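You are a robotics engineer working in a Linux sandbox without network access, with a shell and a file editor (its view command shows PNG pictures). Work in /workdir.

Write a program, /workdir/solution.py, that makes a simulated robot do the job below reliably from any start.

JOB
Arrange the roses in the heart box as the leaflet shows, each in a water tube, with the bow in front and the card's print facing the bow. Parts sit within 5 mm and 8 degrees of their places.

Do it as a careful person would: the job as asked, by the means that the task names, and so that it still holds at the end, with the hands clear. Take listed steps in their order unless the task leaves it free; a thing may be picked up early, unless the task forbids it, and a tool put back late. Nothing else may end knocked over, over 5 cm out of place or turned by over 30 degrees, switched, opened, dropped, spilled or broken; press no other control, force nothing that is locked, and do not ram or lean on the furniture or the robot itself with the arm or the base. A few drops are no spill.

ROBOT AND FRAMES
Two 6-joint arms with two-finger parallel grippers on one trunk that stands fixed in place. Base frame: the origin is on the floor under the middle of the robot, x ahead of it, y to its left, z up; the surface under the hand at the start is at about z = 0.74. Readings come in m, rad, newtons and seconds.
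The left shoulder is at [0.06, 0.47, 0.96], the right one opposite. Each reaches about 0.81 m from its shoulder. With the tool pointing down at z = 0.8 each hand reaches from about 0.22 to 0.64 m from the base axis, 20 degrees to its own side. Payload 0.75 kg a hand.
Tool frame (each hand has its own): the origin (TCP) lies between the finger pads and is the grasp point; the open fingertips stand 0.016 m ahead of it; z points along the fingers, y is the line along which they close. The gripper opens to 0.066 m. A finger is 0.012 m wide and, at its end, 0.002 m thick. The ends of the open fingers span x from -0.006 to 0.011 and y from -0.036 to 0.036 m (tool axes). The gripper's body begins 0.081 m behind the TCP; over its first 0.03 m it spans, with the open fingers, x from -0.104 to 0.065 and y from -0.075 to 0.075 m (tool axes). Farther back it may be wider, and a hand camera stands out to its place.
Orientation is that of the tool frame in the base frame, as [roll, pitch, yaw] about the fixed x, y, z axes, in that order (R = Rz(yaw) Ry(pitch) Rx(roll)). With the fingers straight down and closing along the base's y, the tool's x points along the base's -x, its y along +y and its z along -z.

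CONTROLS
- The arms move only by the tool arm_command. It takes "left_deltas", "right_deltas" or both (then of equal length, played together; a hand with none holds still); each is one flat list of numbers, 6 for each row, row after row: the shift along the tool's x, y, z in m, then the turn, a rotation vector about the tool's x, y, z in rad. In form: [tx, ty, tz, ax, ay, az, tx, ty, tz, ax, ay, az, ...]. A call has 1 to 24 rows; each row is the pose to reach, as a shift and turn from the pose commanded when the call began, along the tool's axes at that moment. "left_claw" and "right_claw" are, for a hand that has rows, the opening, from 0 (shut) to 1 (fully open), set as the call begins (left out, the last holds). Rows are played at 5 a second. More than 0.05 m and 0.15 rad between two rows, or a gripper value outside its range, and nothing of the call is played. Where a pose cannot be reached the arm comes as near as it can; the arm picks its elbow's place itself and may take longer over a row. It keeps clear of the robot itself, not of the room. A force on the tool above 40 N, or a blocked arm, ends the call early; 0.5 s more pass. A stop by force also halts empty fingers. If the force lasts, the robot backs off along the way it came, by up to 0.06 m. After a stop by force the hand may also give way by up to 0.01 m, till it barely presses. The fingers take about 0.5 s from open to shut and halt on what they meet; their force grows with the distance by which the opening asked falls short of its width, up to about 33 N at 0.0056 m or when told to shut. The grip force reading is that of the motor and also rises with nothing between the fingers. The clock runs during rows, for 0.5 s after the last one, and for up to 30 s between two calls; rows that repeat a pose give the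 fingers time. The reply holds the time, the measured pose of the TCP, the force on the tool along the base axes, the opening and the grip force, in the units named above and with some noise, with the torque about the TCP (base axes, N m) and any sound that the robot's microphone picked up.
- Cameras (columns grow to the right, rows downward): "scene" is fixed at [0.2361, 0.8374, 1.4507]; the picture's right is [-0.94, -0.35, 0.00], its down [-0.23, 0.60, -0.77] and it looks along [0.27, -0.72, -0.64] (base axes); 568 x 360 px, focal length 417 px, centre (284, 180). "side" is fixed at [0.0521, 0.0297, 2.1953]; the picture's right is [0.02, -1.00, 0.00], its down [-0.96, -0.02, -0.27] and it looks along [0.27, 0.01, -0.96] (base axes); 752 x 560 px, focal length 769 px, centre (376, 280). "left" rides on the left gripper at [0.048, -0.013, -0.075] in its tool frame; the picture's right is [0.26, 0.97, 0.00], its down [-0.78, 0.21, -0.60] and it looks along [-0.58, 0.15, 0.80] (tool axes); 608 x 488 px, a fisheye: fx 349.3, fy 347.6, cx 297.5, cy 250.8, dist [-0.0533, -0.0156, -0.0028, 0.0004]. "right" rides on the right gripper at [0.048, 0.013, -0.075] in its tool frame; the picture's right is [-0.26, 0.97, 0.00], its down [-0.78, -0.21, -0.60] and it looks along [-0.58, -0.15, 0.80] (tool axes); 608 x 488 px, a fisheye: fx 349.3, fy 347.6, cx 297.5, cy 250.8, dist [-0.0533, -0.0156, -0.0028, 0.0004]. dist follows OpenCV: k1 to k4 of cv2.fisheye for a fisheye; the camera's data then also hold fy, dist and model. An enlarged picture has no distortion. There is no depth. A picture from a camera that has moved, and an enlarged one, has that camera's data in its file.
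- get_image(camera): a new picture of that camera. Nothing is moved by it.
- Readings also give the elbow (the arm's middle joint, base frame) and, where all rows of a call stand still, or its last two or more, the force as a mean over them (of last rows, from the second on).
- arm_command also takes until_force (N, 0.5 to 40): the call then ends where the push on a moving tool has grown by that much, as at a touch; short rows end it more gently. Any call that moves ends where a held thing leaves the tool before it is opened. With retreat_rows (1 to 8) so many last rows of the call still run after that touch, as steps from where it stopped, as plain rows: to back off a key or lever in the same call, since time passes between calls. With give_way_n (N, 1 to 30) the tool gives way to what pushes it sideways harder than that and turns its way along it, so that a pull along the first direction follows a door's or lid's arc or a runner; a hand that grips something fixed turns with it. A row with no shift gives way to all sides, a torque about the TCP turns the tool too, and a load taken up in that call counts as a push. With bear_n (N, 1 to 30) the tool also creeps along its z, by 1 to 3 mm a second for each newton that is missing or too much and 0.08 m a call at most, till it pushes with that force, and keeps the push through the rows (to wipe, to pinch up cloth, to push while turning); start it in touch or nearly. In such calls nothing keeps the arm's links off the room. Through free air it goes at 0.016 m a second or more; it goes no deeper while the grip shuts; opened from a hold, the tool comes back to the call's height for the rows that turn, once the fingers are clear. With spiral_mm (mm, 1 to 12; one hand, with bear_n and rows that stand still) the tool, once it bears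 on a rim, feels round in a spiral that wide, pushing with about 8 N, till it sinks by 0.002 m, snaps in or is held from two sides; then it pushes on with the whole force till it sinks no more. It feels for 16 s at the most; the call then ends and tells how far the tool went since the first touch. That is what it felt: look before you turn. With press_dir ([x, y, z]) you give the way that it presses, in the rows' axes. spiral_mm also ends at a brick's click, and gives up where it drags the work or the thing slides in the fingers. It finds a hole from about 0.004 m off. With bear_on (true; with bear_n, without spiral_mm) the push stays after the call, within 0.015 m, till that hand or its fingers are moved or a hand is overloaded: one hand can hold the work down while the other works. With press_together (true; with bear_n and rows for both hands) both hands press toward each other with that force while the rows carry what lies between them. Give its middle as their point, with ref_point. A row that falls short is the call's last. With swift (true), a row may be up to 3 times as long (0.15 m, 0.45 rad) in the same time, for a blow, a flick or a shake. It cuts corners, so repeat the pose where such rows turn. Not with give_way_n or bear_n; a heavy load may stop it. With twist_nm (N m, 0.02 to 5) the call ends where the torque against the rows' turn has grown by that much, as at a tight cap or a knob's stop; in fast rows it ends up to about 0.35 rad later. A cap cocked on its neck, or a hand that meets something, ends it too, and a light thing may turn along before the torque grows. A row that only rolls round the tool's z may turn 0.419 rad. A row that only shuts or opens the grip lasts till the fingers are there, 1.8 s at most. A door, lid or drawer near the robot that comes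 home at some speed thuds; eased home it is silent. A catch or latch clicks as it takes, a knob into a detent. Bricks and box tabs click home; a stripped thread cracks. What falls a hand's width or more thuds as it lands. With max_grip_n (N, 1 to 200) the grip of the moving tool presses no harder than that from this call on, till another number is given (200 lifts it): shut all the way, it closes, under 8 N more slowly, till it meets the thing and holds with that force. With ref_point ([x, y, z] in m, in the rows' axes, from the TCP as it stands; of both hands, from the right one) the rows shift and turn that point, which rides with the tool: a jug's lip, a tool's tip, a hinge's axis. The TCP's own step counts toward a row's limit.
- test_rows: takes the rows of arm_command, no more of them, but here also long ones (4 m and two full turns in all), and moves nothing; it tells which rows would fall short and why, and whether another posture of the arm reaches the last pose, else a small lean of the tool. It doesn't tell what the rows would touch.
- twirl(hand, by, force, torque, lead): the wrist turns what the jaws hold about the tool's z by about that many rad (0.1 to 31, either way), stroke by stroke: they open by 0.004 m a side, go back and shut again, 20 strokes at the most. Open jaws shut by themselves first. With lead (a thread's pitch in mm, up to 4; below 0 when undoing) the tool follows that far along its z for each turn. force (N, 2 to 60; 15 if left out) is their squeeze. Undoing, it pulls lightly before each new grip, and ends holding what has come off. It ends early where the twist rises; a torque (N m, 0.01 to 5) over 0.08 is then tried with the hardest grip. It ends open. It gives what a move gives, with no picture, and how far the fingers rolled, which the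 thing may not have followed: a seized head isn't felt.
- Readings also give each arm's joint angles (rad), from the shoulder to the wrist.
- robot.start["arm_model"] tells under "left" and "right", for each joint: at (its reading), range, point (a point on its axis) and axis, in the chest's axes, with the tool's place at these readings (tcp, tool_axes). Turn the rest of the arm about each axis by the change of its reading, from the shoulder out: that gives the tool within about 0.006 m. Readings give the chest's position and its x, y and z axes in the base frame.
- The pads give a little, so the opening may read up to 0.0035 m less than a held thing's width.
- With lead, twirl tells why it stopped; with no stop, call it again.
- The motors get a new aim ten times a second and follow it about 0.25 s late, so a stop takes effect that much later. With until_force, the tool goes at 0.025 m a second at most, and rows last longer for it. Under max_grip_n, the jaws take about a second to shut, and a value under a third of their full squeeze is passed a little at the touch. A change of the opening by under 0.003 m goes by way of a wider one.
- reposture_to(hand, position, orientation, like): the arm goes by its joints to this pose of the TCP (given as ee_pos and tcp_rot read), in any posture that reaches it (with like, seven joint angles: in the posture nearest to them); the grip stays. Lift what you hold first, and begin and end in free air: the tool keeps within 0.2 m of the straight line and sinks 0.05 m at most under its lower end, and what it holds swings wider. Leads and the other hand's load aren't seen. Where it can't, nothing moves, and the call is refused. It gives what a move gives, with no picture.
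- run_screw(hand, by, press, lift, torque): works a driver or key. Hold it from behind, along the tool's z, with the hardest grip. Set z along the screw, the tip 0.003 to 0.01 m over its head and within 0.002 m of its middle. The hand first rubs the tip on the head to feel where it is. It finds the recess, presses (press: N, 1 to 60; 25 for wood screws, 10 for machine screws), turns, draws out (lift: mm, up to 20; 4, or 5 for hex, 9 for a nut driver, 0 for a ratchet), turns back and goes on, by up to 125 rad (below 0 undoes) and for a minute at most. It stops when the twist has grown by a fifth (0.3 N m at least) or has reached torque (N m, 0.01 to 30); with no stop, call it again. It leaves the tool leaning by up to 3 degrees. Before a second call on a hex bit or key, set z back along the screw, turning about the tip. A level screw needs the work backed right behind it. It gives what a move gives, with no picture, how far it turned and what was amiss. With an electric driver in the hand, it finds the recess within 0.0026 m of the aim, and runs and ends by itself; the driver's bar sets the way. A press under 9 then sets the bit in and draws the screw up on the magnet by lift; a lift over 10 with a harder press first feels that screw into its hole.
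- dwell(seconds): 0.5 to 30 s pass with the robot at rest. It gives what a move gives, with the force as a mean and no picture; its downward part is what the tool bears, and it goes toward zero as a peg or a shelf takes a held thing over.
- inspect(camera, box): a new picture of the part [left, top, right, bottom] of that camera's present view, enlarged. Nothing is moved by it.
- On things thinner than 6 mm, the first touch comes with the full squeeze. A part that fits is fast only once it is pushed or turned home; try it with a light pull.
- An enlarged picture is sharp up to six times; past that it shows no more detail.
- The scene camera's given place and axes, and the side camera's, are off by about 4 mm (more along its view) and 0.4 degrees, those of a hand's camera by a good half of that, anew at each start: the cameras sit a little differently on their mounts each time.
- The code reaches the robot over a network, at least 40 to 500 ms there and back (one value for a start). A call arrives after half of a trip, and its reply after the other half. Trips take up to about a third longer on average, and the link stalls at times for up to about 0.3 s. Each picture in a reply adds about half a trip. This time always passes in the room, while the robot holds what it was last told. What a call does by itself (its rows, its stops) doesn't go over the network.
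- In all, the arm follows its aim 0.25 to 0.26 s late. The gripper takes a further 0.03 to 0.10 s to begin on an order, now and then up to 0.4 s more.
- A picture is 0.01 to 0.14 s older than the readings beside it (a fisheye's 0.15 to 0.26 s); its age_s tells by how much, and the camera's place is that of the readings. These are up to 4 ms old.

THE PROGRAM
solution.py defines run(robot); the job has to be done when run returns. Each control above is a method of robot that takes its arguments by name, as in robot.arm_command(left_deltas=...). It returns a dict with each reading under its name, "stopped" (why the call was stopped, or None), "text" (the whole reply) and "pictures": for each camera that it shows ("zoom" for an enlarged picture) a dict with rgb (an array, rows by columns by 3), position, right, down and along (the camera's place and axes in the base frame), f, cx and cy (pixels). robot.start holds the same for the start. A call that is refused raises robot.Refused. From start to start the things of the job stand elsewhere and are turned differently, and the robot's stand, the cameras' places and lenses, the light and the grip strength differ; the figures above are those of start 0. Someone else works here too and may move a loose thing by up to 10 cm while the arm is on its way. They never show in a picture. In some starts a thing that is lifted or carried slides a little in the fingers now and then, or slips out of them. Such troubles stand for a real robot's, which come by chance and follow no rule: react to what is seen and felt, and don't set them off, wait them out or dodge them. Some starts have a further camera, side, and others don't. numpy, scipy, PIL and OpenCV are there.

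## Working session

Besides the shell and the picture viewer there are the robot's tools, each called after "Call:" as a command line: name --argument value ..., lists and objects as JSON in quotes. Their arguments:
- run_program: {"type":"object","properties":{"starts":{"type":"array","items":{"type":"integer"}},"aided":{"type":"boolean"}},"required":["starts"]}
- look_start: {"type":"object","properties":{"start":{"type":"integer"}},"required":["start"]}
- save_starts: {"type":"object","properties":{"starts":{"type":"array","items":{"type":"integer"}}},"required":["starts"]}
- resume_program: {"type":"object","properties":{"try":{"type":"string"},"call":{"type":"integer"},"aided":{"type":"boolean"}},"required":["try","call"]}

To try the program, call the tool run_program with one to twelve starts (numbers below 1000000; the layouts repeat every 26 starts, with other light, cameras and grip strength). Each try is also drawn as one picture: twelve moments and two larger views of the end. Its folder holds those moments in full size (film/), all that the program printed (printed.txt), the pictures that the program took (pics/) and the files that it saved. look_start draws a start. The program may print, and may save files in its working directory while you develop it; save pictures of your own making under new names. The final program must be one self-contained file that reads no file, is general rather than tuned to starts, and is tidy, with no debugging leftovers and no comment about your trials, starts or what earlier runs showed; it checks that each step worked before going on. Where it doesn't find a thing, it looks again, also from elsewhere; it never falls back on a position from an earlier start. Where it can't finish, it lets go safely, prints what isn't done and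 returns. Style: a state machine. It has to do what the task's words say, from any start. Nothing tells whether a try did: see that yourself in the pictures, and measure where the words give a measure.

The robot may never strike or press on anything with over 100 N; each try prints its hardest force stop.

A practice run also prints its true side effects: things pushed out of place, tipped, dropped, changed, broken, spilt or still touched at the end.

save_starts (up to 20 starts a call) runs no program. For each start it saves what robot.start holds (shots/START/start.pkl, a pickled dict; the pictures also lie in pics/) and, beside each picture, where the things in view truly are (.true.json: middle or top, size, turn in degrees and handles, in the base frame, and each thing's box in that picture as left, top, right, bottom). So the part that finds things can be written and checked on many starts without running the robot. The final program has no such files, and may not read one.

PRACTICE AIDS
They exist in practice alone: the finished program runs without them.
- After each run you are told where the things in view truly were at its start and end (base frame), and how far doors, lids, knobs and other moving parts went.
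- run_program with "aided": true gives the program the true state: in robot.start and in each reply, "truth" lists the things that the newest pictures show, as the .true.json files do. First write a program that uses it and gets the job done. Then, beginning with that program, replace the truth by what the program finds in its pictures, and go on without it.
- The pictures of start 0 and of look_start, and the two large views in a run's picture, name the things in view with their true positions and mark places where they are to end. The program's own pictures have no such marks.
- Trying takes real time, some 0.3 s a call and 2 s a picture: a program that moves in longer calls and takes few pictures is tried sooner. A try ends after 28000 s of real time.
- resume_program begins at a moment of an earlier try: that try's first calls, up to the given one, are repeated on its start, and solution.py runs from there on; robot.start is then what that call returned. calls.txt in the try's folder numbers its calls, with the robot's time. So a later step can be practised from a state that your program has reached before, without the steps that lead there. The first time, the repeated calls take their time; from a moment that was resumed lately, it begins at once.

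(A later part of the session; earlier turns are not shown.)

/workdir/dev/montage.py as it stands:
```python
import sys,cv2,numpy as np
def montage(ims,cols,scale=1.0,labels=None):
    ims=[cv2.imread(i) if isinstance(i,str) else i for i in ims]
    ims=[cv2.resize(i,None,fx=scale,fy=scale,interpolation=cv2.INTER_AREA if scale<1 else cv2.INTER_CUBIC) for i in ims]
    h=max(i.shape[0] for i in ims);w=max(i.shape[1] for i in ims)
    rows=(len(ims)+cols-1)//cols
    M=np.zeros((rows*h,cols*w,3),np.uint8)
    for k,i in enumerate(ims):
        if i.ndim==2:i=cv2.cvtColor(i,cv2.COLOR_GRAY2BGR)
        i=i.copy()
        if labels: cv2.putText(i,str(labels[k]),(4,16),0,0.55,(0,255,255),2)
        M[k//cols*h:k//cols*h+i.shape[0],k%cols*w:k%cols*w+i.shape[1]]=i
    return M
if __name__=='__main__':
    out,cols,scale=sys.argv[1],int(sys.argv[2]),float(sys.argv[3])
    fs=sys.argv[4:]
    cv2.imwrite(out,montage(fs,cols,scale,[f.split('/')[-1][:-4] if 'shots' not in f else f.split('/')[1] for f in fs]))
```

```bash
cd /workdir; cat src/c_small.py src/d_calibrate.py src/e_hand.py src/f_job.py
```

```text
# ---------------------------------------------------------------- the parts that the fingers take
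# A part's frame has its origin where it is gripped, z up its length and y along the line on which the fingers close.

def tube_edges(view, pose, sunk):
    return [outline_edges(view, view.green, pose, tube_solids(-UP * TUBE.length, sunk))]


def stalk_edges(view, pose, sunk):
    outline = outline_edges(view, view.yellow, pose, [cylinder(3 * MM, sunk - ROSE.length, 77 * MM - ROSE.length)], 1.2 * MM)
    return visible([outline], pose, [bloom_solid(-UP * ROSE.length, 3 * MM)])


def holder_edges(view, pose, sunk):
    solids = [block(2.5 * MM, 2.5 * MM, sunk - HOLDER.length, 0), block(3.3 * MM, 14 * MM, -10 * MM, 10 * MM)]
    return [outline_edges(view, view.yellow, pose, solids, 1.5 * MM)]


def bow_edges(view, pose, sunk):
    outline = outline_edges(view, view.yellow, pose, [block(2.5 * MM, 2.5 * MM, sunk - BOW.length, 0)], 1.2 * MM)
    return visible([outline], pose, [block(35 * MM, 8 * MM, -10 * MM, 8 * MM), block(20 * MM, 4 * MM, -28 * MM, 0)])


Part = namedtuple("Part", "name length depth lean width opening force edges body")
TUBE = Part("tube", 69 * MM, 2 * MM, 15 * DEG, 17 * MM, 36 * MM, 25, tube_edges, tube_solids(-UP * 69 * MM))
ROSE = Part("rose", 109 * MM, 4 * MM, 15 * DEG, 46 * MM, 66 * MM, 8, stalk_edges,
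            [cylinder(3 * MM, -109 * MM, 0), bloom_solid(-UP * 109 * MM, 2 * MM)])
HOLDER = Part("card holder", 137 * MM, 5 * MM, 15 * DEG, 27 * MM, 46 * MM, 25, holder_edges, [block(2.5 * MM, 2.5 * MM, -137 * MM, 0)])
BOW = Part("bow", 105 * MM, 7 * MM, 22 * DEG, 11 * MM, 28 * MM, 25, bow_edges, [block(2.5 * MM, 2.5 * MM, -105 * MM, 0)])
INSERT = Part("insert", 33 * MM, 6 * MM, 15 * DEG, 22 * MM, 38 * MM, 200, None, [])


def grasp(part, lean=None):
    """The tool's pose in the part's frame."""
    return tool_pose((0, 0, 0), 0, part.lean if lean is None else lean) @ frame((-2.5 * MM, 0, -part.depth))


def raised(pose, height):
    return pose @ frame(UP * height)


def spun(pose, angle):
    return pose @ frame(turn=UP * angle)


# A mouth's frame has its origin in the middle of its rim.

def socket_mouth(view, pose):
    return [loop_edges(view, -view.light, pose, circle(7.95 * MM, -1.75 * MM, count=40))]


def square_mouth(view, pose):
    return [loop_edges(view, -view.light, pose, resample(rectangle(2.7 * MM, 2.7 * MM, -1.3 * MM), 0.6 * MM))]


def rack_mouth(view, pose):
    return [loop_edges(view, -view.light, pose, circle(8 * MM, 0, count=40))]


def cap_mouth(view, pose):
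    outline = outline_edges(view, view.green, pose, tube_solids(-UP * 75 * MM, 50 * MM), 1.5 * MM)
    return [only(outline, outline.points[:, 2] > -24 * MM), loop_edges(view, -view.light, pose, circle(3.4 * MM, -3 * MM, count=16))]
# ---------------------------------------------------------------- calibration

def learn_camera(arm, views):
    """Takes the colour cast from the grey of the table, and the camera's seat from where it shows the fingers."""
    pixels = np.vstack([view.raw[view.clear > 0][::9] for view in views]) + 1.0
    casts = np.log(pixels.mean(1, keepdims=True) / pixels)[(pixels.min(1) > 50) & (pixels.max(1) < 245)]
    cast = np.median(casts, 0)
    for _ in range(8):
        cast = np.average(casts, 0, np.exp(-(norm(casts - cast, axis=1) / 0.05) ** 2) + 1e-9)
    arm.gains = np.exp(cast)
    stack = np.array([view.colour for view in views])
    still, view = np.dstack([stack.mean(0), stack.std(0).sum(2)]), views[0]
    fits = [fit_shape(lambda pose: finger_edges(view, still, pose), view.tool @ frame((x * MM, 0, z * MM)), [2.5 * MM] * 3 + [0] * 3,
                      np.array([4, 3, 2, 1]) * MM, behind_fingers=False) for x in (0, -3, 3) for z in (0, -4, 4)]
    best = max(fits, key=lambda fit: fit.support - 10 * norm((fit.pose - view.tool)[:3, 3]))
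    arm.mount, arm.knows_fingers = inv(best.pose) @ view.pose, True
    return best.support


def learn_joints(arms, sightings):
    """Finds the joints' zero errors with which all sightings of a thing agree and put it flat on the table.

    A sighting is the thing's name, the view, and the thing's pose in the tool's frame. Gives the worst miss.
    """
    guesses = {name: level(view.tool @ local) for name, view, local in sightings}
    spread = np.tile([1.2, 0.6, 0.8, 3, 2, 3], len(arms)) * DEG
    middle = frame(UP * 40 * MM)

    def misses(state):
        for arm, zero in zip(arms, state[:len(spread)].reshape(-1, 6)):
            arm.zero = zero.copy()
        moves = dict(zip(guesses, state[len(spread):].reshape(-1, 3)))
        return np.array([twist(inv(guesses[name] @ flat(*moves[name], 0) @ middle) @ view.arm.corrected(view.read) @ local @ middle)
                         for name, view, local in sightings]) / [0.5 * MM, 0.5 * MM, 0.7 * MM, 0.4 * DEG, 0.4 * DEG, 0.2 * DEG]

    state = least_squares(lambda state: np.r_[misses(state).ravel(), state[:len(spread)] / spread],
                          np.zeros(len(spread) + 3 * len(guesses)), loss="soft_l1", f_scale=2.0, max_nfev=15, ftol=1e-3).x
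    return misses(state)
# ---------------------------------------------------------------- taking and seating parts

class Hand(Arm):
    """An arm that takes parts and seats them, steering by its camera."""

    CLEAR = TABLE + 0.175

    def __init__(self, robot, name):
        super().__init__(robot, name)
        self.part = self.hold = None

    @property
    def held(self):
        return self.pose @ self.hold

    def strain(self, pose):
        """How awkward a pose is; over 1 it should not be used."""
        q = self.joints(pose)
        limits = [(norm(self.wrist(pose)) - self.STRETCH) * 100, (abs(q[5]) - 2.75) * 8, (abs(q[3]) - 1.7) * 3, (0.5 - q[4]) * 4,
                  (q[4] - 2.0) * 10]
        return np.maximum(limits, 0).sum() + 0.02 * q[5] ** 2 + 0.3 * (1 + pose[2, 2])

    def go(self, *targets, **options):
        stopped = self.move(*targets, **options)
        if self.part and self.gap < self.part.width / 2:
            lost, self.part = self.part, None
            raise Trouble(f"the {lost.name} left the fingers")
        if stopped:
            raise Trouble(f"the {self.name} arm was stopped: {stopped}")

    def travel(self, target, **options):
        """Goes up, across above everything on the table, and down to the target."""
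        floor = self.CLEAR + (self.part.length if self.part else 15 * MM)
        stations = [self.within_reach(at_height(pose, floor)) for pose in (self.pose, target) if pose[2, 3] < floor - 3 * MM]
        self.go(*stations, self.within_reach(target), **options)

    def vantage(self, point, distance, turn=0.0, tilt=0.0):
        """A pose from which the camera sees a point between the open fingers."""
        seat = self.given_mount[:3, 3]
        spot = seat + distance * unit(np.array([15, 0, 15]) * MM - seat)
        poses = [tool_pose(point, self.bearing(point) + turn, tilt + more * DEG) @ frame(-spot) for more in range(0, 42, 2)]
        return next((pose for pose in poses if self.reaches(pose)), poses[-1])

    def view_of(self, point, distance, turn=0.0, tilt=0.0):
        self.travel(self.vantage(point, distance, turn, tilt), **({} if self.part else self.opening(self.SPAN)))
        return self.look()

    def examine(self, part, pose, sunk, screens=(), rise=1.5 * MM):
        """Fits a standing part in a close picture."""
        shown = part.length - sunk
        view = self.look(carry(pose, -UP * shown / 3), 0.4 * shown + 20 * MM)
        return fit_shape(lambda pose: visible(part.edges(view, pose, sunk), pose, [carry(inv(pose), solid) for solid in screens]),
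                         pose, [4 * MM, 4 * MM, rise, 0.5 * DEG, 0.5 * DEG, 4 * DEG * (part is HOLDER or part is BOW)])

    def take(self, part, pose, sunk, screens=(), lean=None):
        """Looks at a part that stands in a hole, grips it and draws it out."""
        grip = grasp(part, lean)
        self.travel(raised(pose, 35 * MM) @ grip, **self.opening(max(part.opening, 40 * MM)))
        fit = self.examine(part, pose, sunk, screens)
        if fit.count > 15 and fit.support < 0.5:
            raise Trouble(f"the {part.name} is not where it was")
        self.close_on(part, fit.pose, grip)
        self.go(self.within_reach(raised(fit.pose, sunk + 6 * MM) @ grip), speed=0.06, free=False)

    def close_on(self, part, pose, grip):
        self.go(raised(pose, 22 * MM) @ grip, pose @ grip, speed=0.06, **self.opening(part.opening))
        self.settle(pose @ grip)
        self.grip(0, 6, max_grip_n=part.force)
        if abs(self.gap - part.width) > max(0.2 * part.width, 3 * MM):
            self.grip(part.opening)
            self.go(raised(pose, 35 * MM) @ grip)
            raise Trouble(f"the fingers missed the {part.name}")
        self.part, self.hold = part, inv(self.pose) @ pose
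        self.hold[1, 3] = 0

    def bring(self, *poses, **options):
        """Moves the held part through poses; gives how far it stays short of the last, along its axis."""
        self.go(*[pose @ inv(self.hold) for pose in poses], **options)
        return (inv(poses[-1]) @ self.held)[2, 3]

    def sight(self, mouth, mouth_edges):
        """Measures the held part and the mouth below it in one picture."""
        part = self.part
        tip = carry(self.held, -UP * part.length)
        view = self.look(tip + UP * 10 * MM, 42 * MM)
        held = fit_shape(lambda pose: part.edges(view, pose, 0), self.held,
                         [1.5 * MM, 0.7 * MM, 1 * MM, 2 * DEG, 4 * DEG, 3 * DEG * (part is HOLDER or part is BOW)], WIDE)
        if held.support < 0.45:
            raise Trouble(f"the {part.name} sits wrong in the fingers")
        self.hold = inv(view.tool) @ held.pose
        hidden = cv2.dilate(view.cover(carry(held.pose, solid) for solid in part.body), disc(4))
        found = fit_shape(lambda pose: [unhidden(edges, pose, hidden) for edges in mouth_edges(view, pose)], mouth,
                          [4 * MM, 4 * MM, 0, 0, 0, 0])
        if found.support < 0.5:
            raise Trouble(f"the place for the {part.name} is not where it was")
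        return found.pose

    def enter(self, mouth, mouth_edges, hover):
        """Steers the held part's tip into a mouth; gives where the mouth is."""
        length = self.part.length
        self.travel(raised(mouth, length + hover) @ inv(self.hold))
        for _ in range(4):
            for _ in range(3):
                mouth = self.sight(mouth, mouth_edges)
                if norm(carry(inv(mouth) @ self.held, -UP * length)[:2]) < 3.5 * MM:
                    break
                self.bring(raised(mouth, length + hover + 6 * MM), raised(mouth, length + hover), speed=0.06)
            self.bring(raised(mouth, length + 9 * MM), raised(mouth, length + 4 * MM), speed=0.05)
            self.settle(raised(mouth, length + 4 * MM) @ inv(self.hold))
            if self.bring(raised(mouth, length - 10 * MM), speed=0.025, free=False) < 5 * MM:
                return mouth
            self.bring(raised(mouth, length + hover + 6 * MM), raised(mouth, length + hover), speed=0.06)
        raise Trouble(f"the {self.part.name} does not go in")

    def let_go(self, gap, rise=35 * MM):
        axis, self.part = self.held[:3, 2], None
        self.grip(gap, 4)
        self.go(self.within_reach(shifted(self.pose, axis * rise)), speed=0.08)

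    def seat(self, mouth, mouth_edges, depth, hover):
        """Puts the held part into a hole of that depth and lets go; gives where it should now stand."""
        part = self.part
        home = raised(self.enter(mouth, mouth_edges, hover), part.length - depth)
        self.bring(home, speed=0.05, free=False)
        self.let_go(self.gap + 11 * MM)
        return home
# ---------------------------------------------------------------- the job

# In the leaflet's order: colour, socket, and the hand's turn that keeps its fingers off the clip and the other blooms.
BOUQUET = [("white", 0, 0), ("pink", 1, 0), ("pink", 2, 0), ("red", 3, -45), ("red", 4, 45), ("red", 5, 0), ("red", 6, 0), ("red", 7, 0)]
TUBE_ORDER = [3, 4, 5, 6, 0, 1, 2, 7]
CLEFT_SOCKET, POINT_SOCKET = np.array([[32.5, 0, 54], [-119.5, 0, 54]]) * MM


def bloom_colour(view, point):
    """The colour of the bloom at a point: None where it is hidden, "" where there is none."""
    pixels = view.project(point + np.vstack([circle(radius * MM, 0) for radius in (4, 8, 12)]))
    pixels = pixels[sample(view.clear, pixels) > 0.9]
    if len(pixels) < 45:
        return None
    red, green, blue = sample(view.rgb, pixels).T + 5
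    rosy = sample(view.rosy, pixels)
    shares = {"red": (rosy > 0.5) & (green < 0.42 * red), "pink": (rosy > 0.2) & (green >= 0.42 * red),
              "white": (rosy < 0.2) & (blue > 0.72 * red) & (red > 0.85 * green)}
    return next((colour for colour, share in shares.items() if share.mean() > 0.55), "")


class Job:
    """A state machine: each state does one step of the leaflet, checks it and gives the next state."""

    def __init__(self, robot):
        self.left, self.right = Hand(robot, "left"), Hand(robot, "right")
        self.at = {}
        self.tubes = self.roses = 0
        self.blooms = {}

    def run(self):
        state = self.survey
        while state:
            state = state()

    # ------------------------------------------------------------ looking

    def find(self, hand, name, place=None):
        """Looks for a thing about where it last was, from one side after another."""
        sight, place = SIGHTS[name], place or name
        for turn, shift in ((0, 0), (20, 0.07), (-20, -0.07), (0, 0)):
            point = carry(self.at[place], sight.middle) + [0, shift, 0]
            fit = recognise(hand.view_of(point, sight.distance + abs(shift), turn * DEG), name)
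            if fit:
                self.at[place] = level(fit.pose)
                if norm(carry(fit.pose, sight.middle) - point) < 0.09:
                    return self.at[place]
        raise Trouble(f"the {name} is not to be seen")

    def park(self, hand):
        side = np.sign(hand.shoulder[1])
        hand.travel(tool_pose((0.36, 0.36 * side, 1.03), -0.3 * side))

    def sweep(self, hand, stations):
        views = []
        for x, y in stations:
            hand.travel(tool_pose((x, y, 1.06), hand.bearing(np.array([x, y])) / 2), **hand.opening(hand.SPAN))
            views.append(hand.look())
        learn_camera(hand, views)
        return [view.again() for view in views]

    def sightings(self, hand, name, views, stations):
        """Finds a thing in the sweep, then sees it in full from several sides."""
        fits = [fit for fit in (recognise(view, name, LOOSE) for view in views) if fit]
        if not fits:
            raise Trouble(f"the {name} is not to be seen")
        self.at[name] = level(max(fits, key=lambda fit: fit.support ** 2 * fit.count).pose)
        for nearness, turn, tilt in stations:
            view = hand.view_of(carry(self.at[name], SIGHTS[name].middle), SIGHTS[name].distance * nearness, turn * DEG, tilt * DEG)
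            fit = recognise(view, name, LOOSE)
            if fit:
                yield name, view, inv(view.tool) @ fit.pose

    # ------------------------------------------------------------ states

    def survey(self):
        left, right = self.left, self.right
        self.park(left)
        views = self.sweep(right, [(0.36, -0.40), (0.34, -0.25), (0.30, -0.12), (0.24, -0.03)])
        seen = list(self.sightings(right, "tubes", views, [(0.9, -30, 0), (0.7, 0, 15), (0.7, 35, -5)]))
        list(self.sightings(right, "rose rack", views, []))
        self.park(right)
        views = self.sweep(left, [(0.36, 0.46), (0.36, 0.32), (0.26, 0.24), (0.24, 0.10), (0.40, 0.14)])
        seen += self.sightings(left, "box", views, [(1, 0, 0)])
        seen += self.sightings(left, "tubes", views, [(0.9, 30, 0), (0.7, 0, 15), (0.7, -35, -5)])
        seen += self.sightings(left, "insert", views, [(0.85, -30, 0), (0.7, 30, -5), (0.7, 0, 12)])
        misses = learn_joints([left, right], seen)
        if np.sqrt(np.mean(misses ** 2)) > 4:
            raise Trouble("the pictures of the table do not agree")
        self.at.update({name: level(view.again().tool @ local) for name, view, local in seen})
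        list(self.sightings(left, "pick block", [view.again() for view in views], []))
        return self.take_insert

    def take_insert(self):
        left = self.left
        self.find(left, "pick block")
        box, insert = self.find(left, "box"), self.find(left, "insert")
        entry = raised(self.dipped(box, BOX_RIM), INSERT.length)
        middle = raised(insert, INSERT.length)
        turn, lean = min(((turn * DEG, lean * DEG) for turn in range(-30, 31, 10) for lean in range(10, 32, 3)), key=lambda way: sum(
            left.strain(spun(pose, way[0]) @ grasp(INSERT, way[1])) for pose in (middle, entry)) + way[1])
        grip = spun(np.eye(4), turn) @ grasp(INSERT, lean)
        left.travel(raised(middle, 60 * MM) @ grip)
        view = left.look()
        fit = fit_shape(lambda pose: insert_edges(view, pose), insert, ON_TABLE)
        if fit.support < 0.7:
            raise Trouble("the insert is not where it was")
        left.close_on(INSERT, spun(raised(fit.pose, INSERT.length), turn), grasp(INSERT, lean))
        left.hold = raised(spun(left.hold, -turn), -INSERT.length)
        left.go(left.within_reach(shifted(left.pose, UP * 0.17)), speed=0.12)
        return self.lay_insert

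    @staticmethod
    def dipped(box, height, back=0.0, dip=12 * DEG):
        """The insert over the box's floor with its point dipped, so that the box's corner guides it in."""
        return box @ frame((back - 0.09, 0, height), (0, -dip, 0)) @ frame((0.09, 0, 0))

    def lay_insert(self):
        left, box = self.left, self.at["box"]
        above = self.dipped(box, BOX_RIM + 25 * MM, 7 * MM) @ inv(left.hold)
        left.go(left.within_reach(at_height(above, left.pose[2, 3])), left.within_reach(above), speed=0.15)
        view = left.look()
        fit = fit_shape(lambda pose: socket_edges(view, pose), left.held, [3 * MM] * 3 + [3 * DEG] * 3)
        left.hold = inv(view.tool) @ fit.pose
        hidden = view.cover([carry(fit.pose, np.vstack([heart(68 * MM, 0), heart(45 * MM, 42 * MM)]))])
        fit = fit_shape(lambda pose: [unhidden(edges, pose, hidden) for edges in box_edges(view, pose)], box, ON_TABLE / 5)
        path = [self.dipped(box, BOX_RIM + z * MM, back * MM) for z, back in ((15, 7), (-8, 7), (-10, -2), (-48, -2))]
        left.go(*[left.within_reach(pose @ inv(left.hold)) for pose in path], speed=0.035, free=False)
        if left.held[2, 3] > path[-1][2, 3] + 12 * MM:
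            raise Trouble("the insert does not go into the box")
        way = self.way_for_box()
        left.bring(*[self.dipped(pose, BOX_RIM - 52 * MM) for pose in way], speed=0.07, free=False)
        self.at["box"] = way[-1]
        left.bring(raised(way[-1], 30 * MM), raised(way[-1], BOX_FLOOR + 6 * MM), speed=0.04, free=False)
        left.let_go(INSERT.opening, 60 * MM)
        self.check_insert()
        return self.take_tube

    def way_for_box(self):
        """The shortest free way along the table to where the left hand reaches every socket."""
        box, shoulder = self.at["box"], self.left.shoulder
        outline = heart(70.5 * MM, 0, 12 * MM)
        start = np.r_[box[:2, 3], heading(box[:, 0])]

        def room(place):
            return min(np.max(abs(carry(inv(self.at[name]) @ flat(*place), outline))[:, :2] - size[:2], axis=1).min()
                       for name, size in (("tubes", TUBE_RACK), ("pick block", PICK_BLOCK + [0, 12 * MM, 0])))

        def cost(corner, goal):
            tight = min(room(place) for place in np.vstack([np.linspace(start, corner, 12)[1:], np.linspace(corner, goal, 6)[1:]]))
            beyond = norm(goal[:2] + [0.035, -0.02] - shoulder[:2]) - 0.555
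            return norm((goal - start)[:2]) + 20 * max(beyond, 0) + 100 * max(15 * MM - tight, 0) + 5 * max(30 * MM - room(goal), 0)

        ways = [(np.r_[start[0] - first, start[1] + side - near / 2, 0], np.r_[start[0] - near, start[1] + side, 0])
                for side in np.arange(0.04, 0.45, 0.02) for near in np.arange(0, 0.13, 0.015) for first in (0, near / 2)]
        return [flat(*place) for place in min(ways, key=lambda way: cost(*way))]

    def check_insert(self):
        box = self.find(self.left, "box")
        view = self.left.view_of(carry(box, (-0.02, 0, 0.04)), 0.2)
        fit = fit_shape(lambda pose: socket_edges(view, pose), raised(box, BOX_FLOOR), LOOSE / 2)
        if fit.support < 0.7 or fit.pose[2, 3] > TABLE + BOX_FLOOR + 5 * MM or fit.pose[2, 2] < np.cos(3 * DEG):
            raise Trouble("the insert does not lie flat in the box")
        self.at["box"] = level(fit.pose)

    def facing(self, hand, point):
        return flat(*point[:2], hand.bearing(point), point[2])

    def take_tube(self):
        point = carry(self.at["tubes"], TUBE_HOLES[self.tubes] + UP * TUBE.length)
        self.left.take(TUBE, self.facing(self.left, point), 20 * MM)
        return self.set_tube

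    def set_tube(self):
        mouth = self.facing(self.left, carry(self.at["box"], SOCKETS[TUBE_ORDER[self.tubes]] + UP * 44 * MM))
        home = self.left.seat(mouth, socket_mouth, 37 * MM, 30 * MM)
        self.left.examine(TUBE, home, 38 * MM, rise=5 * MM)
        self.tubes += 1
        return self.take_tube if self.tubes < len(TUBE_ORDER) else self.take_holder

    def take_holder(self):
        block = self.find(self.left, "pick block")
        self.left.take(HOLDER, block @ frame(HOLDER_HOLE + UP * HOLDER.length), 30 * MM)
        return self.set_holder

    def set_holder(self):
        home = self.left.seat(self.at["box"] @ frame(CLEFT_SOCKET), square_mouth, 47 * MM, 15 * MM)
        self.left.examine(HOLDER, home, 47 * MM, rise=10 * MM)
        return self.take_bow

    def take_bow(self):
        knot = self.find(self.left, "pick block") @ frame(BOW_HOLE + UP * BOW.length)
        self.left.take(BOW, spun(knot, -90 * DEG), 30 * MM)
        return self.set_bow

    def set_bow(self):
        home = self.left.seat(spun(self.at["box"] @ frame(POINT_SOCKET), -90 * DEG), square_mouth, 47 * MM, 15 * MM)
        self.left.examine(BOW, home, 47 * MM, rise=10 * MM)


def run(robot):
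    Job(robot).run()
```

```bash
cd /workdir; cat dev/trace.py dev/h1.py dev/fits.py dev/off.py; ls runs; cat runs/010_start11/log.txt | cut -c1-260 | tail -80
```

```text
# ---- dev instrumentation (appended for practice runs only)
import builtins,json,traceback,pickle,sys,time
np.set_printoptions(suppress=True,linewidth=200,precision=1)
_f=open('log.txt','w');_S=dict(t=0,pic=0,truth=None,call=0);_FITS=[]
def log(*a): builtins.print(*a,file=_f,flush=True)
def print(*a): builtins.print(*a);log('PRINT',*a)
def vv(T): return twist(T)*np.r_[[1e3]*3,[1/DEG]*3]
def err(a,T): return np.r_[(a.pose-T)[:3,3]*1e3,twist(a.pose@inv(T))[3:]/DEG].round(1)
class _Robot:
    def __init__(s,r): s.r=r;s.start=r.start;s.Refused=r.Refused;s.seen={}
    def __getattr__(s,k):
        def f(**kw):
            o=getattr(s.r,k)(**kw);_S['t']=o.get('time',_S['t']);_S['call']+=1
            for p in (o.get('pictures') or {}).values(): _S['pic']+=1;p['n']=_S['pic']
            if o.get('stopped'): log('  STOPPED',o['stopped'],'|',o['text'][:200].replace('\n',' '))
            for l in o.get('text','').split('\n'):
                if 'sound' in l or 'heard' in l: log('  SOUND',_S['t'],l)
            if o.get('truth'): _S['truth']=o['truth']
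            return o
        return f
_fit=fit_shape
def fit_shape(shape,guess,*a,**k):
    F=_fit(shape,guess,*a,**k);E=shape(F.pose);v=E[0].view;fr=sys._getframe(1)
    while fr.f_code.co_name.startswith('<'): fr=fr.f_back
    who=fr.f_code.co_name
    if who in('learn_camera','best_fit'): return F
    return _rec(F,E,guess,who+' '+str(fr.f_locals.get('name','')))
def _rec(F,E,guess,who):
    v=E[0].view
    _FITS.append(dict(who=who,pic=v.picture.get('n'),px=np.vstack([v.project(carry(F.pose,e.points)) for e in E if e.view is v]).astype('f4'),support=F.support,guess=guess,pose=F.pose,arm=(v.arm.name,v.arm.zero,v.arm.mount,v.arm.gains,v.gap,v.arm.given_mount),state=_S.get('state')))
    log('    fit#%d'%(len(_FITS)-1),who,'sup %.2f n %d'%(F.support,F.count),vv(inv(guess)@F.pose));return F
if 'best_fit' in globals():
    _best=best_fit
    def best_fit(shape,guesses,*a,**k):
        guesses=list(guesses);F=_best(shape,guesses,*a,**k);return _rec(F,shape(F.pose),guesses[0],sys._getframe(1).f_code.co_name)
def _wrap(cls,name,after):
    f=getattr(cls,name)
    def g(s,*a,**k):
        r=f(s,*a,**k);after(s,r,*a,**k);return r
    g.__name__=name;setattr(cls,name,g)
_wrap(Arm,'move',lambda s,r,*T,**k:(k.get('free',True) is False or norm(err(s,T[-1])[:3])>4) and log('    move',s.name,sys._getframe(3).f_code.co_name,err(s,T[-1]),'gap %.1f'%(s.gap*1e3)))
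_wrap(Arm,'settle',lambda s,r,T,*a,**k:log('    settle',err(s,T)))
_wrap(Arm,'grip',lambda s,r,g,*a,**k:g==0 and log('    grip %.1f'%(s.gap*1e3)))
_lj=learn_joints
def learn_joints(arms,S):
    m=_lj(arms,S);log('  zero',[a.zero/DEG for a in arms],'rms',np.sqrt((m**2).mean(0)),len(S));return m
def _state(name):
    f=getattr(Job,name)
    def g(s):
        _S['state']=name;log('STATE',name,'t=%.0f'%_S['t'],'call',_S['call'],'cpu %.0f'%time.process_time())
        try: r=f(s)
        except Trouble as t: log('  TROUBLE',t);raise
        finally: pickle.dump(_FITS,open('fits.pkl','wb'))
        return HOOK(s,name,r)
    g.__name__=name;setattr(Job,name,g)
def HOOK(job,name,r): return r
for _n in list(vars(Job)):
    if _n=='survey' or _n.split('_')[0] in('take','set','lay','pass','rescue','review'): _state(_n)
def truthlog(robot,*w,cam='scene'):
    for t in robot.get_image(camera=cam).get('truth') or []:
        if any(k in t['name'] for k in w): log('  TRUTH',t['name'],t['centre'],t['yaw'],t['tilt'],t['foot_top_z'])
_run=run
def run(robot):
    try: _run(_Robot(robot));log('END t=%.0f'%_S['t'])
    except Exception: log('CRASH',traceback.format_exc()[-700:])
TUBE_ORDER=[3,0,7]
def HOOK(job,name,r):
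    if name in('lay_insert',): truthlog(job.left.robot,'box','insert',cam='left');log(vv(job.at['box']))
    return r
"""python3 dev/fits.py RUN_startS:i,j,k ... [-s size] [-c cols] [-w]   -> out/a.png"""
import sys,glob,pickle,cv2,numpy as np
sys.path.insert(0,'/workdir/dev')
from montage import montage
def pics(d): return [f for f in sorted(glob.glob(d+'/pics/*.png'),key=lambda f:int(f.split('/')[-1].split('_')[0])) if '/000_' not in f]
def tile(d,F,size,whole=False):
    im=cv2.imread(pics(d)[F['pic']-1]);im=(255*(im/255)**.75).astype(np.uint8);u=F['px'];H,W=im.shape[:2];ins=u[((u>0)&(u<[W,H])).all(1)]
    if whole or len(ins)<2: c=np.array([W,H])/2;r=W/2
    else: c=(ins.min(0)+ins.max(0))/2;r=max(np.ptp(ins,axis=0).max()*.6,90)
    k=size/2/r;im=cv2.warpAffine(im,np.float32([[k,0,size/2-k*c[0]],[0,k,size/2-k*c[1]]]),(size,size),flags=cv2.INTER_CUBIC)
    for p in (ins-c)*k+size/2: cv2.circle(im,tuple(int(x*8) for x in p),7,(255,0,255),-1,cv2.LINE_AA,3)
    return im
if __name__=='__main__':
    a=sys.argv[1:];opt=lambda k,d:int(a[a.index(k)+1]) if k in a else d;ims=[];L=[]
    for x in a:
        if ':' not in x: continue
        r,idx=x.split(':');d='/workdir/runs/'+r.replace('_','_start');FS=pickle.load(open(d+'/fits.pkl','rb'))
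        for part in idx.split(','):
            rng=range(int(part.split('..')[0]),int(part.split('..')[1])+1) if '..' in part else [int(part)]
            for i in rng: ims.append(tile(d,FS[i],opt('-s',380),'-w' in a));L.append('%s #%d %s %.2f'%(r.split('_')[1],i,FS[i]['who'][:9],FS[i]['support']))
    cv2.imwrite('/workdir/out/a.png',montage(ims,min(opt('-c',4),len(ims)),1,L))
import json,glob,pickle,sys,os
sys.path.insert(0,'/workdir/dev')
from montage import montage
for _f in sorted(glob.glob('/workdir/src/*.py')): exec(compile(open(_f).read(),_f,'exec'))
np.set_printoptions(suppress=True,linewidth=170,precision=2)
def loadpic(f):
    d=json.load(open(f[:-4]+'.json'));d['rgb']=cv2.imread(f)[:,:,::-1].copy();return d
def readpose(r,h): return frame(r[h+'_ee_pos'],Rotation.from_euler('xyz',r[h+'_tcp_rot']).as_rotvec())
import types
def FakeArm(start,name):
    a=Arm(types.SimpleNamespace(start=pickle.load(open(f'/workdir/shots/{start%26}/start.pkl','rb'))),name);a.gap=.066;return a
def draw(view,edges,pose,k=2,img=None,col=(0,255,255),gamma=.7):
    if img is None: img=cv2.resize((255*(view.raw[:,:,::-1]/255)**gamma).astype(np.uint8),None,fx=k,fy=k,interpolation=cv2.INTER_CUBIC)
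    for e in edges:
        if hasattr(e,'points') and e.view is not view: continue
        P=e.points if hasattr(e,'points') else e
        for u in view.project(carry(pose,P)):
            if abs(u).max()<5e3: cv2.circle(img,tuple(int(x) for x in ((u+.5)*k-.5)*8),8 if k>1 else 6,col,-1,cv2.LINE_AA,3)
    return img
def crop(img,view,P,k,pad=20,size=None):
    u=view.project(P);a=np.clip(u.min(0)-pad,0,view.size-10);b=np.clip(u.max(0)+pad,a+5,view.size)
    c=img[int(a[1]*k):int(b[1]*k),int(a[0]*k):int(b[0]*k)]
    if size: f=size/max(c.shape[:2]);c=cv2.resize(c,None,fx=f,fy=f,interpolation=cv2.INTER_AREA if f<1 else cv2.INTER_CUBIC)
    return c
def vv(T): return twist(T)*np.r_[[1e3]*3,[1/DEG]*3]
def dataset(start,run='008'):
    d=f'/workdir/runs/{run}_start{start}';tags=json.load(open(d+'/tags.json'));fs=[f for f in sorted(glob.glob(d+'/pics/*.png')) if '/000_' not in f]
    return [(t,f.split('_')[-1][:-4],f) for t,f in zip(tags,fs)],json.load(open(d+'/truth.json'))
S8=(0,2,8,10,11,12,16,19)
def calarm(s,n):
    a=FakeArm(s,n);a.zero,a.mount,a.gains=pickle.load(open('/workdir/out/cal2.pkl','rb'))[s][n];a.knows_fingers=True;return a
def truthposes(tr):
    tu=np.array([t['centre'] for t in tr if 'water' in t['name']]);K=(tu[3]+tu[4])/2
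    H=lambda t:flat(*t['centre'][:2],(t['yaw']+90)*DEG)@frame((.0365,0,0))
    return dict(tubes=flat(*K[:2],heading(tu[3]-tu[0])+np.pi/2),box=H(tr[0]),insert=H(tr[1]))
def ls(build,x0,reach,n=3):
    x=np.array(x0,float)
    for it in range(n):
        ms=[]
        for e,pose in build(x):
            u=e.view.project(carry(pose,e.points));keep=np.all((u>3)&(u<e.view.size-4),1)&(sample(e.view.clear,u)>.9)
            e2,f,w=match_edges(e,pose,reach/(it+1),True);ms.append((keep,e2.normals,f,w))
        r=least_squares(lambda y:np.concatenate([np.sum((e.view.project(carry(p,e.points[k]))-f)*N,1)*w for (e,p),(k,N,f,w) in zip(build(y),ms)]+[(y-x0)*.1]),x,loss='cauchy',f_scale=.5,max_nfev=12);x=r.x
    return x
003_start0
004_start0
005_start0
005_start1
005_start2
005_start3
006_start0
007_start0
008_start0
008_start10
008_start11
008_start12
008_start16
008_start19
008_start2
008_start8
009_start0
009_start10
009_start2
009_start8
010_start0
010_start11
010_start12
010_start2
    move right travel [ 1.6 -2.2 -5.2 -0.9  0.1 -0.1] gap 66.0
    move right travel [ 0.2  1.4 -4.9 -0.7 -0.1  0.3] gap 66.0
    fit#0 recognise tubes sup 0.91 n 356 [-0.1  1.1 -4.5  1.5  0.6  1.3]
    move right travel [ 4.  -2.3 -3.8 -0.3 -0.5  0.1] gap 66.0
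    fit#1 recognise tubes sup 0.94 n 331 [-1.8  1.4  0.   0.7  0.8  0.5]
    move right travel [ 0.9 -5.3 -5.7 -1.   0.7 -0.5] gap 66.0
    fit#2 recognise tubes sup 0.94 n 355 [-2.6 -1.4  0.4  0.8  1.5 -0.2]
    fit#3 recognise tubes sup 0.91 n 320 [-1.9 -1.   1.2  0.8  1.6  0.4]
    fit#4 recognise rose rack sup 0.96 n 70 [-1.8 -5.2 -3.7  0.5  3.1 -1.2]
    fit#5 recognise rose rack sup 0.93 n 83 [-1.3 -0.1 -5.6 -0.4  3.4  0.7]
    move right travel [-1.3  4.1  4.4  0.4 -0.6  0.1] gap 66.0
    move left travel [-3.4 -3.1  2.4 -0.3  0.2  0.1] gap 66.0
    fit#6 recognise box sup 0.54 n 170 [ 1.3  4.8 -5.3  1.3  2.  -2. ]
    fit#7 recognise box sup 0.83 n 143 [-3.   2.2 -2.4  0.8  2.1  0.6]
    fit#8 recognise box sup 0.80 n 152 [-1.2  2.4 -3.3  0.4  2.  -0.4]
    fit#9 recognise tubes sup 0.98 n 324 [-4.6 -1.4 -8.5 -0.8  2.9  1.4]
    fit#10 recognise tubes sup 0.96 n 312 [-3.  -1.4  9.5 -2.9  3.7  0.5]
    fit#11 recognise tubes sup 0.93 n 349 [-1.5 -0.9 -3.3 -0.5  3.4 -0.8]
    fit#12 recognise tubes sup 0.96 n 340 [ 2.4 -2.9 -3.1 -0.7  1.9 -2.3]
    fit#13 recognise tubes sup 0.94 n 323 [-6.  -2.2 -1.7 -1.3  4.5  2.4]
    fit#14 recognise insert sup 0.59 n 276 [ -3.   -7.8 -11.9   2.4   4.7  -2.1]
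    fit#15 recognise insert sup 0.99 n 281 [-6.1  0.1 -9.3  4.5 -2.8 -1.8]
    fit#16 recognise insert sup 0.56 n 278 [ -0.2   6.4 -10.2  -2.8  -4.1  -1.7]
    fit#17 recognise insert sup 0.65 n 275 [ 1.9 -0.6 -9.  -4.1  3.8 -1.8]
    fit#18 recognise insert sup 0.25 n 286 [-2.3  2.   0.4  0.2  4.  -3.3]
    fit#19 recognise insert sup 0.28 n 280 [ 3.4 -3.4  5.3 -0.  -0.  -0.1]
    fit#20 recognise insert sup 0.38 n 230 [-5.  -3.9  7.4  1.   0.8  0.8]
    fit#21 recognise insert sup 1.00 n 242 [ -3.2  -5.3 -16.9   3.1  -3.8   1.4]
    fit#22 recognise insert sup 0.60 n 263 [-2.5  2.5 -1.8  1.8  4.8 -0.5]
    fit#23 recognise insert sup 0.99 n 292 [-0.4 -0.9 -1.7  4.7 -1.6 -0.5]
    fit#24 recognise insert sup 0.99 n 292 [-0.5  2.1 -1.7  4.6 -1.9 -6.5]
    fit#25 recognise insert sup 0.69 n 254 [-0.8  0.9 -0.9 -4.7  2.9 -0.5]
    fit#26 recognise insert sup 0.56 n 273 [-3.1 -0.4 -2.   2.   5.1 -0.7]
    fit#27 recognise insert sup 0.98 n 261 [-0.4 -0.1 -2.2  4.8 -1.7 -0.7]
    fit#28 recognise insert sup 0.59 n 253 [-3.4 -0.1 -2.  -4.7  2.8 -0.6]
    fit#29 recognise insert sup 0.59 n 235 [-0.7 -4.1 -3.5  1.8  3.1 -3.3]
    fit#30 recognise insert sup 0.99 n 261 [-1.3  0.7 -3.5  2.9 -1.7 -3.2]
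    fit#31 recognise insert sup 0.99 n 261 [-1.3  0.7 -3.5  2.9 -1.8 -5.2]
    fit#32 recognise insert sup 0.69 n 232 [-0.   2.3 -3.  -2.9  2.5  0.8]
  zero [array([-2.2,  0.2, -0.1,  4.3, -0.8, -5.8]), array([ 1.1,  0.1,  0. , -1.5, -0.4, -0.6])] rms [0.8 0.7 1.8 1.9 1.1 0.4] 10
    fit#33 recognise pick block sup 0.77 n 87 [-0.3 -3.2 -8.7  0.5  6.5  1.9]
    fit#34 recognise pick block sup 0.95 n 99 [-1.   1.3  2.3 -1.5  4.   1.2]
    fit#35 recognise pick block sup 0.97 n 99 [-2.9  0.5  5.6  0.3  0.6  2.1]
    fit#36 recognise pick block sup 0.96 n 78 [-0.9  0.8  3.1  2.4  2.5  2. ]
STATE take_insert t=50 call 40 cpu 9
    fit#37 recognise pick block sup 0.90 n 85 [0.  0.8 2.3 0.  0.  1.7]
    fit#38 recognise box sup 0.73 n 166 [-5.2 -2.8 -0.7  0.   0.   2.1]
    move left travel [ 1.1 -0.2 -5.3 -0.5  0.7  0.1] gap 66.0
    fit#39 recognise insert sup 0.53 n 291 [-3.7  3.7 -0.3  0.   0.   1.9]
    fit#40 recognise insert sup 0.99 n 297 [ 0.8  0.7 -1.   0.   0.   1.9]
    fit#41 recognise insert sup 0.99 n 297 [-2.1  0.6 -1.1  0.   0.  -4.1]
    fit#42 recognise insert sup 0.63 n 272 [-1.  -0.3 -0.7  0.   0.  -2. ]
    fit#43 take_insert  sup 0.96 n 164 [-0.7 -1.6 -0.4  0.   0.  -0.2]
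    move left close_on [-1.7 -2.2 -3.1  0.1  0.7 -0.1] gap 38.0
    move left g [-1.4 -1.9 -4.4  0.1  0.6 -0.2] gap 38.0
    move left g [-1.1 -0.  -4.1  0.1  0.6  0.1] gap 38.0
    settle [-1.2  0.1 -3.8  0.1  0.3 -0.1]
    grip 23.0
  STOPPED stopped in row 9 (left hand): the held thing left the tool; the commanded pose is now the measured one | time: 74.3 left_ee_pos: [0.5386, 0.3726, 0.9269] left_tcp_rot: [3.055, 0.384, -0.682] left_contact_force: [5.5, -0.8, 3.2] left_ft_torque: [0.1, 
    move left take_insert [  1.8   0.7 -19.4  -0.2  -0.3   0.1] gap 0.0
  TROUBLE the insert left the fingers
CRASH ck (most recent call last):
  File "solution.py", line 1194, in run
    try: _run(_Robot(robot));log('END t=%.0f'%_S['t'])
         ~~~~^^^^^^^^^^^^^^^
  File "solution.py", line 1127, in run
    Job(robot).run()
    ~~~~~~~~~~~~~~^^
  File "solution.py", line 959, in run
    state = state()
  File "solution.py", line 1181, in g
    try: r=f(s)
           ~^^^
  File "solution.py", line 1035, in take_insert
    left.go(left.within_reach(shifted(left.pose, UP * 0.17)), speed=0.12)
    ~~~~~~~^^^^^^^^^^^^^^^^^^^^^^^^^^^^^^^^^^^^^^^^^^^^^^^^^^^^^^^^^^^^^^
  File "solution.py", line 824, in go
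    raise Trouble(f"the {lost.name} left the fingers")
<run_path>.Trouble: the insert left the fingers
```

View /workdir/start0/pics/000_scene.png

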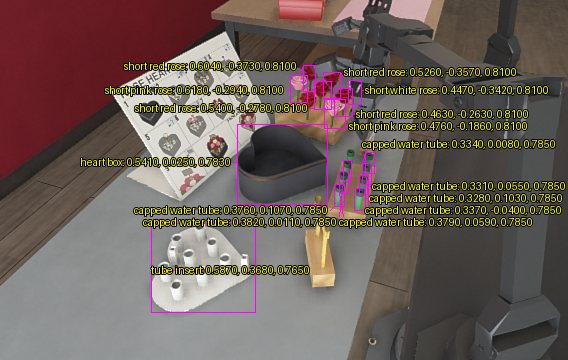

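```bash
cd /workdir; ls runs/010_start11 runs/010_start11/film; tail -5 runs/010_start11/calls.txt | cut -c1-400; for s in 0 2 12; do echo == $s; grep -v "recognise" runs/010_start$s/log.txt | cut -c1-200 | grep -v "^ *[~^]" | head -32; done
```

```text
runs/010_start11:
calls.txt
film
film.png
fits.pkl
log.txt
pics
printed.txt
solution.py

runs/010_start11/film:
00_0s.png
01_6s.png
02_12s.png
03_23s.png
04_29s.png
05_34s.png
06_40s.png
07_47s.png
08_54s.png
09_69s.png
10_74s.png
11_74s.png
51 68.3 s arm_command
52 69.3 s arm_command
53 70.0 s arm_command
54 72.0 s arm_command
55 74.3 s arm_command
== 0
STATE survey t=0 call 0 cpu 0
    move left travel [-0.8 -2.4  6.4 -0.4 -0.2 -0.3] gap 65.9
    move left travel [-1.6 -1.  -4.8 -0.8  0.7  0.2] gap 65.9
  zero [array([ 0.2, -0.1,  0.3, -0.1,  0.1, -2.1]), array([-1.3, -0.2,  0.1,  4. ,  0.8,  0.4])] rms [0.6 0.5 0.7 0.5 1.7 0.4] 10
STATE take_insert t=57 call 40 cpu 9
    move left travel [-0.5 -2.6  4.6 -0.5 -0.2 -0.2] gap 65.9
    fit#46 take_insert  sup 0.96 n 160 [ 0.5  1.6 -0.1  0.   0.   0.1]
    settle [ 0.1 -1.1 -0.3 -0.4  0.1  0. ]
    grip 23.0
    move left take_insert [ -0.5   3.4 -14.8   0.7   1.3   0.4] gap 23.0
STATE lay_insert t=81 call 54 cpu 10
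    fit#47 lay_insert  sup 0.99 n 70 [ 1.1  0.   0.5  0.1 -0.8  0.9]
CRASH e = state()
  File "solution.py", line 1181, in g
    try: r=f(s)
  File "solution.py", line 1050, in lay_insert
    hidden = view.cover([carry(fit.pose, np.vstack([heart(68 * MM, 0), heart(45 * MM, 42 * MM)]))])
  File "solution.py", line 102, in heart
    return resample(np.vstack([lobe, point, lobe[:0:-1] * [1, -1, 1]]), spacing)
  File "solution.py", line 486, in resample
    marks = np.linspace(0, length[-1], max(8, int(length[-1] / spacing)), endpoint=False)
ValueError: cannot convert float NaN to integer

== 2
STATE survey t=0 call 0 cpu 1
  zero [array([ 0.5, -0. ,  0.2, -0.5,  1.1, -0.5]), array([-0.5,  0.2, -0.7,  2.9, -0.1, -1.8])] rms [0.5 0.4 0.7 1.1 2.3 0.3] 10
STATE take_insert t=54 call 40 cpu 9
    fit#44 take_insert  sup 0.96 n 173 [-0.   0.2 -0.8  0.   0.   0.1]
    settle [ 0.1 -0.3  0.7  0.  -0.1 -0. ]
    grip 22.9
    move left take_insert [-2.3 -1.8 -6.6 -0.5  1.1 -0.2] gap 22.9
STATE lay_insert t=76 call 52 cpu 10
    fit#45 lay_insert  sup 0.97 n 76 [-0.2  0.1  0.6  0.2  0.3 -0.1]
CRASH e = state()
  File "solution.py", line 1181, in g
    try: r=f(s)
  File "solution.py", line 1050, in lay_insert
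    hidden = view.cover([carry(fit.pose, np.vstack([heart(68 * MM, 0), heart(45 * MM, 42 * MM)]))])
  File "solution.py", line 102, in heart
    return resample(np.vstack([lobe, point, lobe[:0:-1] * [1, -1, 1]]), spacing)
  File "solution.py", line 486, in resample
    marks = np.linspace(0, length[-1], max(8, int(length[-1] / spacing)), endpoint=False)
ValueError: cannot convert float NaN to integer

== 12
STATE survey t=0 call 0 cpu 0
    move right travel [ 1.8 -2.9 -4.5 -1.   0.1 -0.1] gap 66.0
    move right travel [  4.9  -3.9 -10.6  -1.    0.   -0.5] gap 66.0
    move left travel [ 1.4  0.3 -7.7  0.7  0.3 -0.3] gap 66.0
  zero [array([ 1.6,  0.4, -0.6, -3.5,  2.2, -0.1]), array([ 0.5, -0.1,  0.2, -0.9, -0.2, -0.4])] rms [0.9 1.1 1.  1.2 1.7 0.2] 10
STATE take_insert t=52 call 40 cpu 8
    move left travel [-1.3 -3.9  2.9 -0.1 -0.1 -0.2] gap 66.0
    fit#47 take_insert  sup 0.96 n 171 [ 0.   1.7 -0.1  0.   0.  -0.1]
    move left g [-1.3  0.7 -4.4  0.   0.2 -0.1] gap 38.0
    settle [-1.3  0.7 -4.4  0.   0.2 -0.1]
    grip 23.2
    move left take_insert [ -2.1   1.  -10.2  -0.2   1.4   0.1] gap 23.2
STATE lay_insert t=72 call 54 cpu 9
    fit#48 lay_insert  sup 1.00 n 65 [ 0.4  0.3  1.7  0.1 -0.5 -0.2]
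CRASH e = state()
  File "solution.py", line 1181, in g
    try: r=f(s)
  File "solution.py", line 1050, in lay_insert
    hidden = view.cover([carry(fit.pose, np.vstack([heart(68 * MM, 0), heart(45 * MM, 42 * MM)]))])
  File "solution.py", line 102, in heart
    return resample(np.vstack([lobe, point, lobe[:0:-1] * [1, -1, 1]]), spacing)
  File "solution.py", line 486, in resample
    marks = np.linspace(0, length[-1], max(8, int(length[-1] / spacing)), endpoint=False)
ValueError: cannot convert float NaN to integer
```

View /workdir/runs/010_start11/film.png

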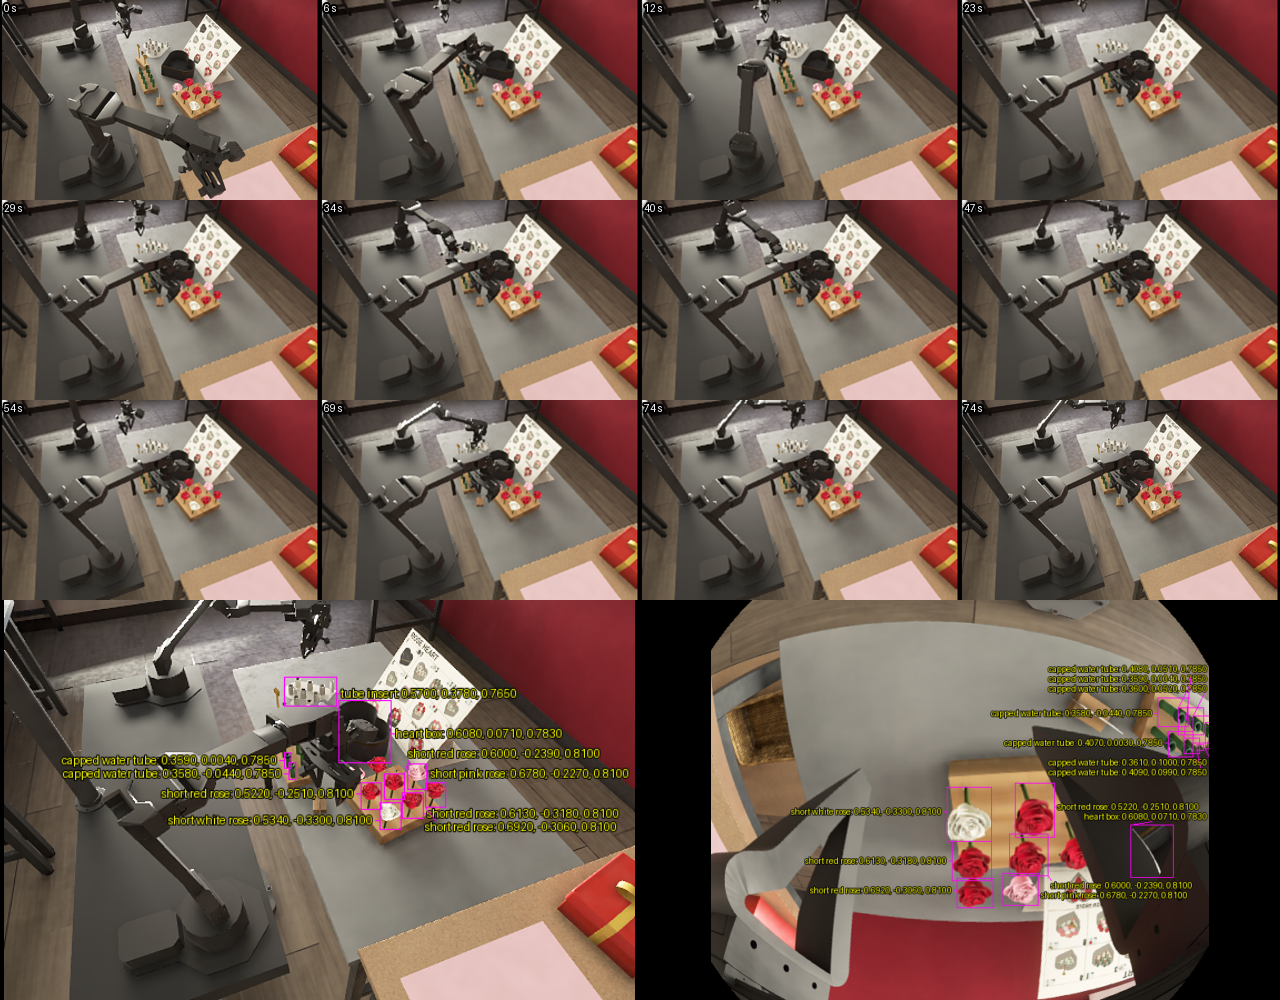

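```bash
cd /workdir; python3 dev/fits.py 010_11:43 010_0:46,47 010_2:45 -w -s 480 -c 2
```

```text
(no output)
```

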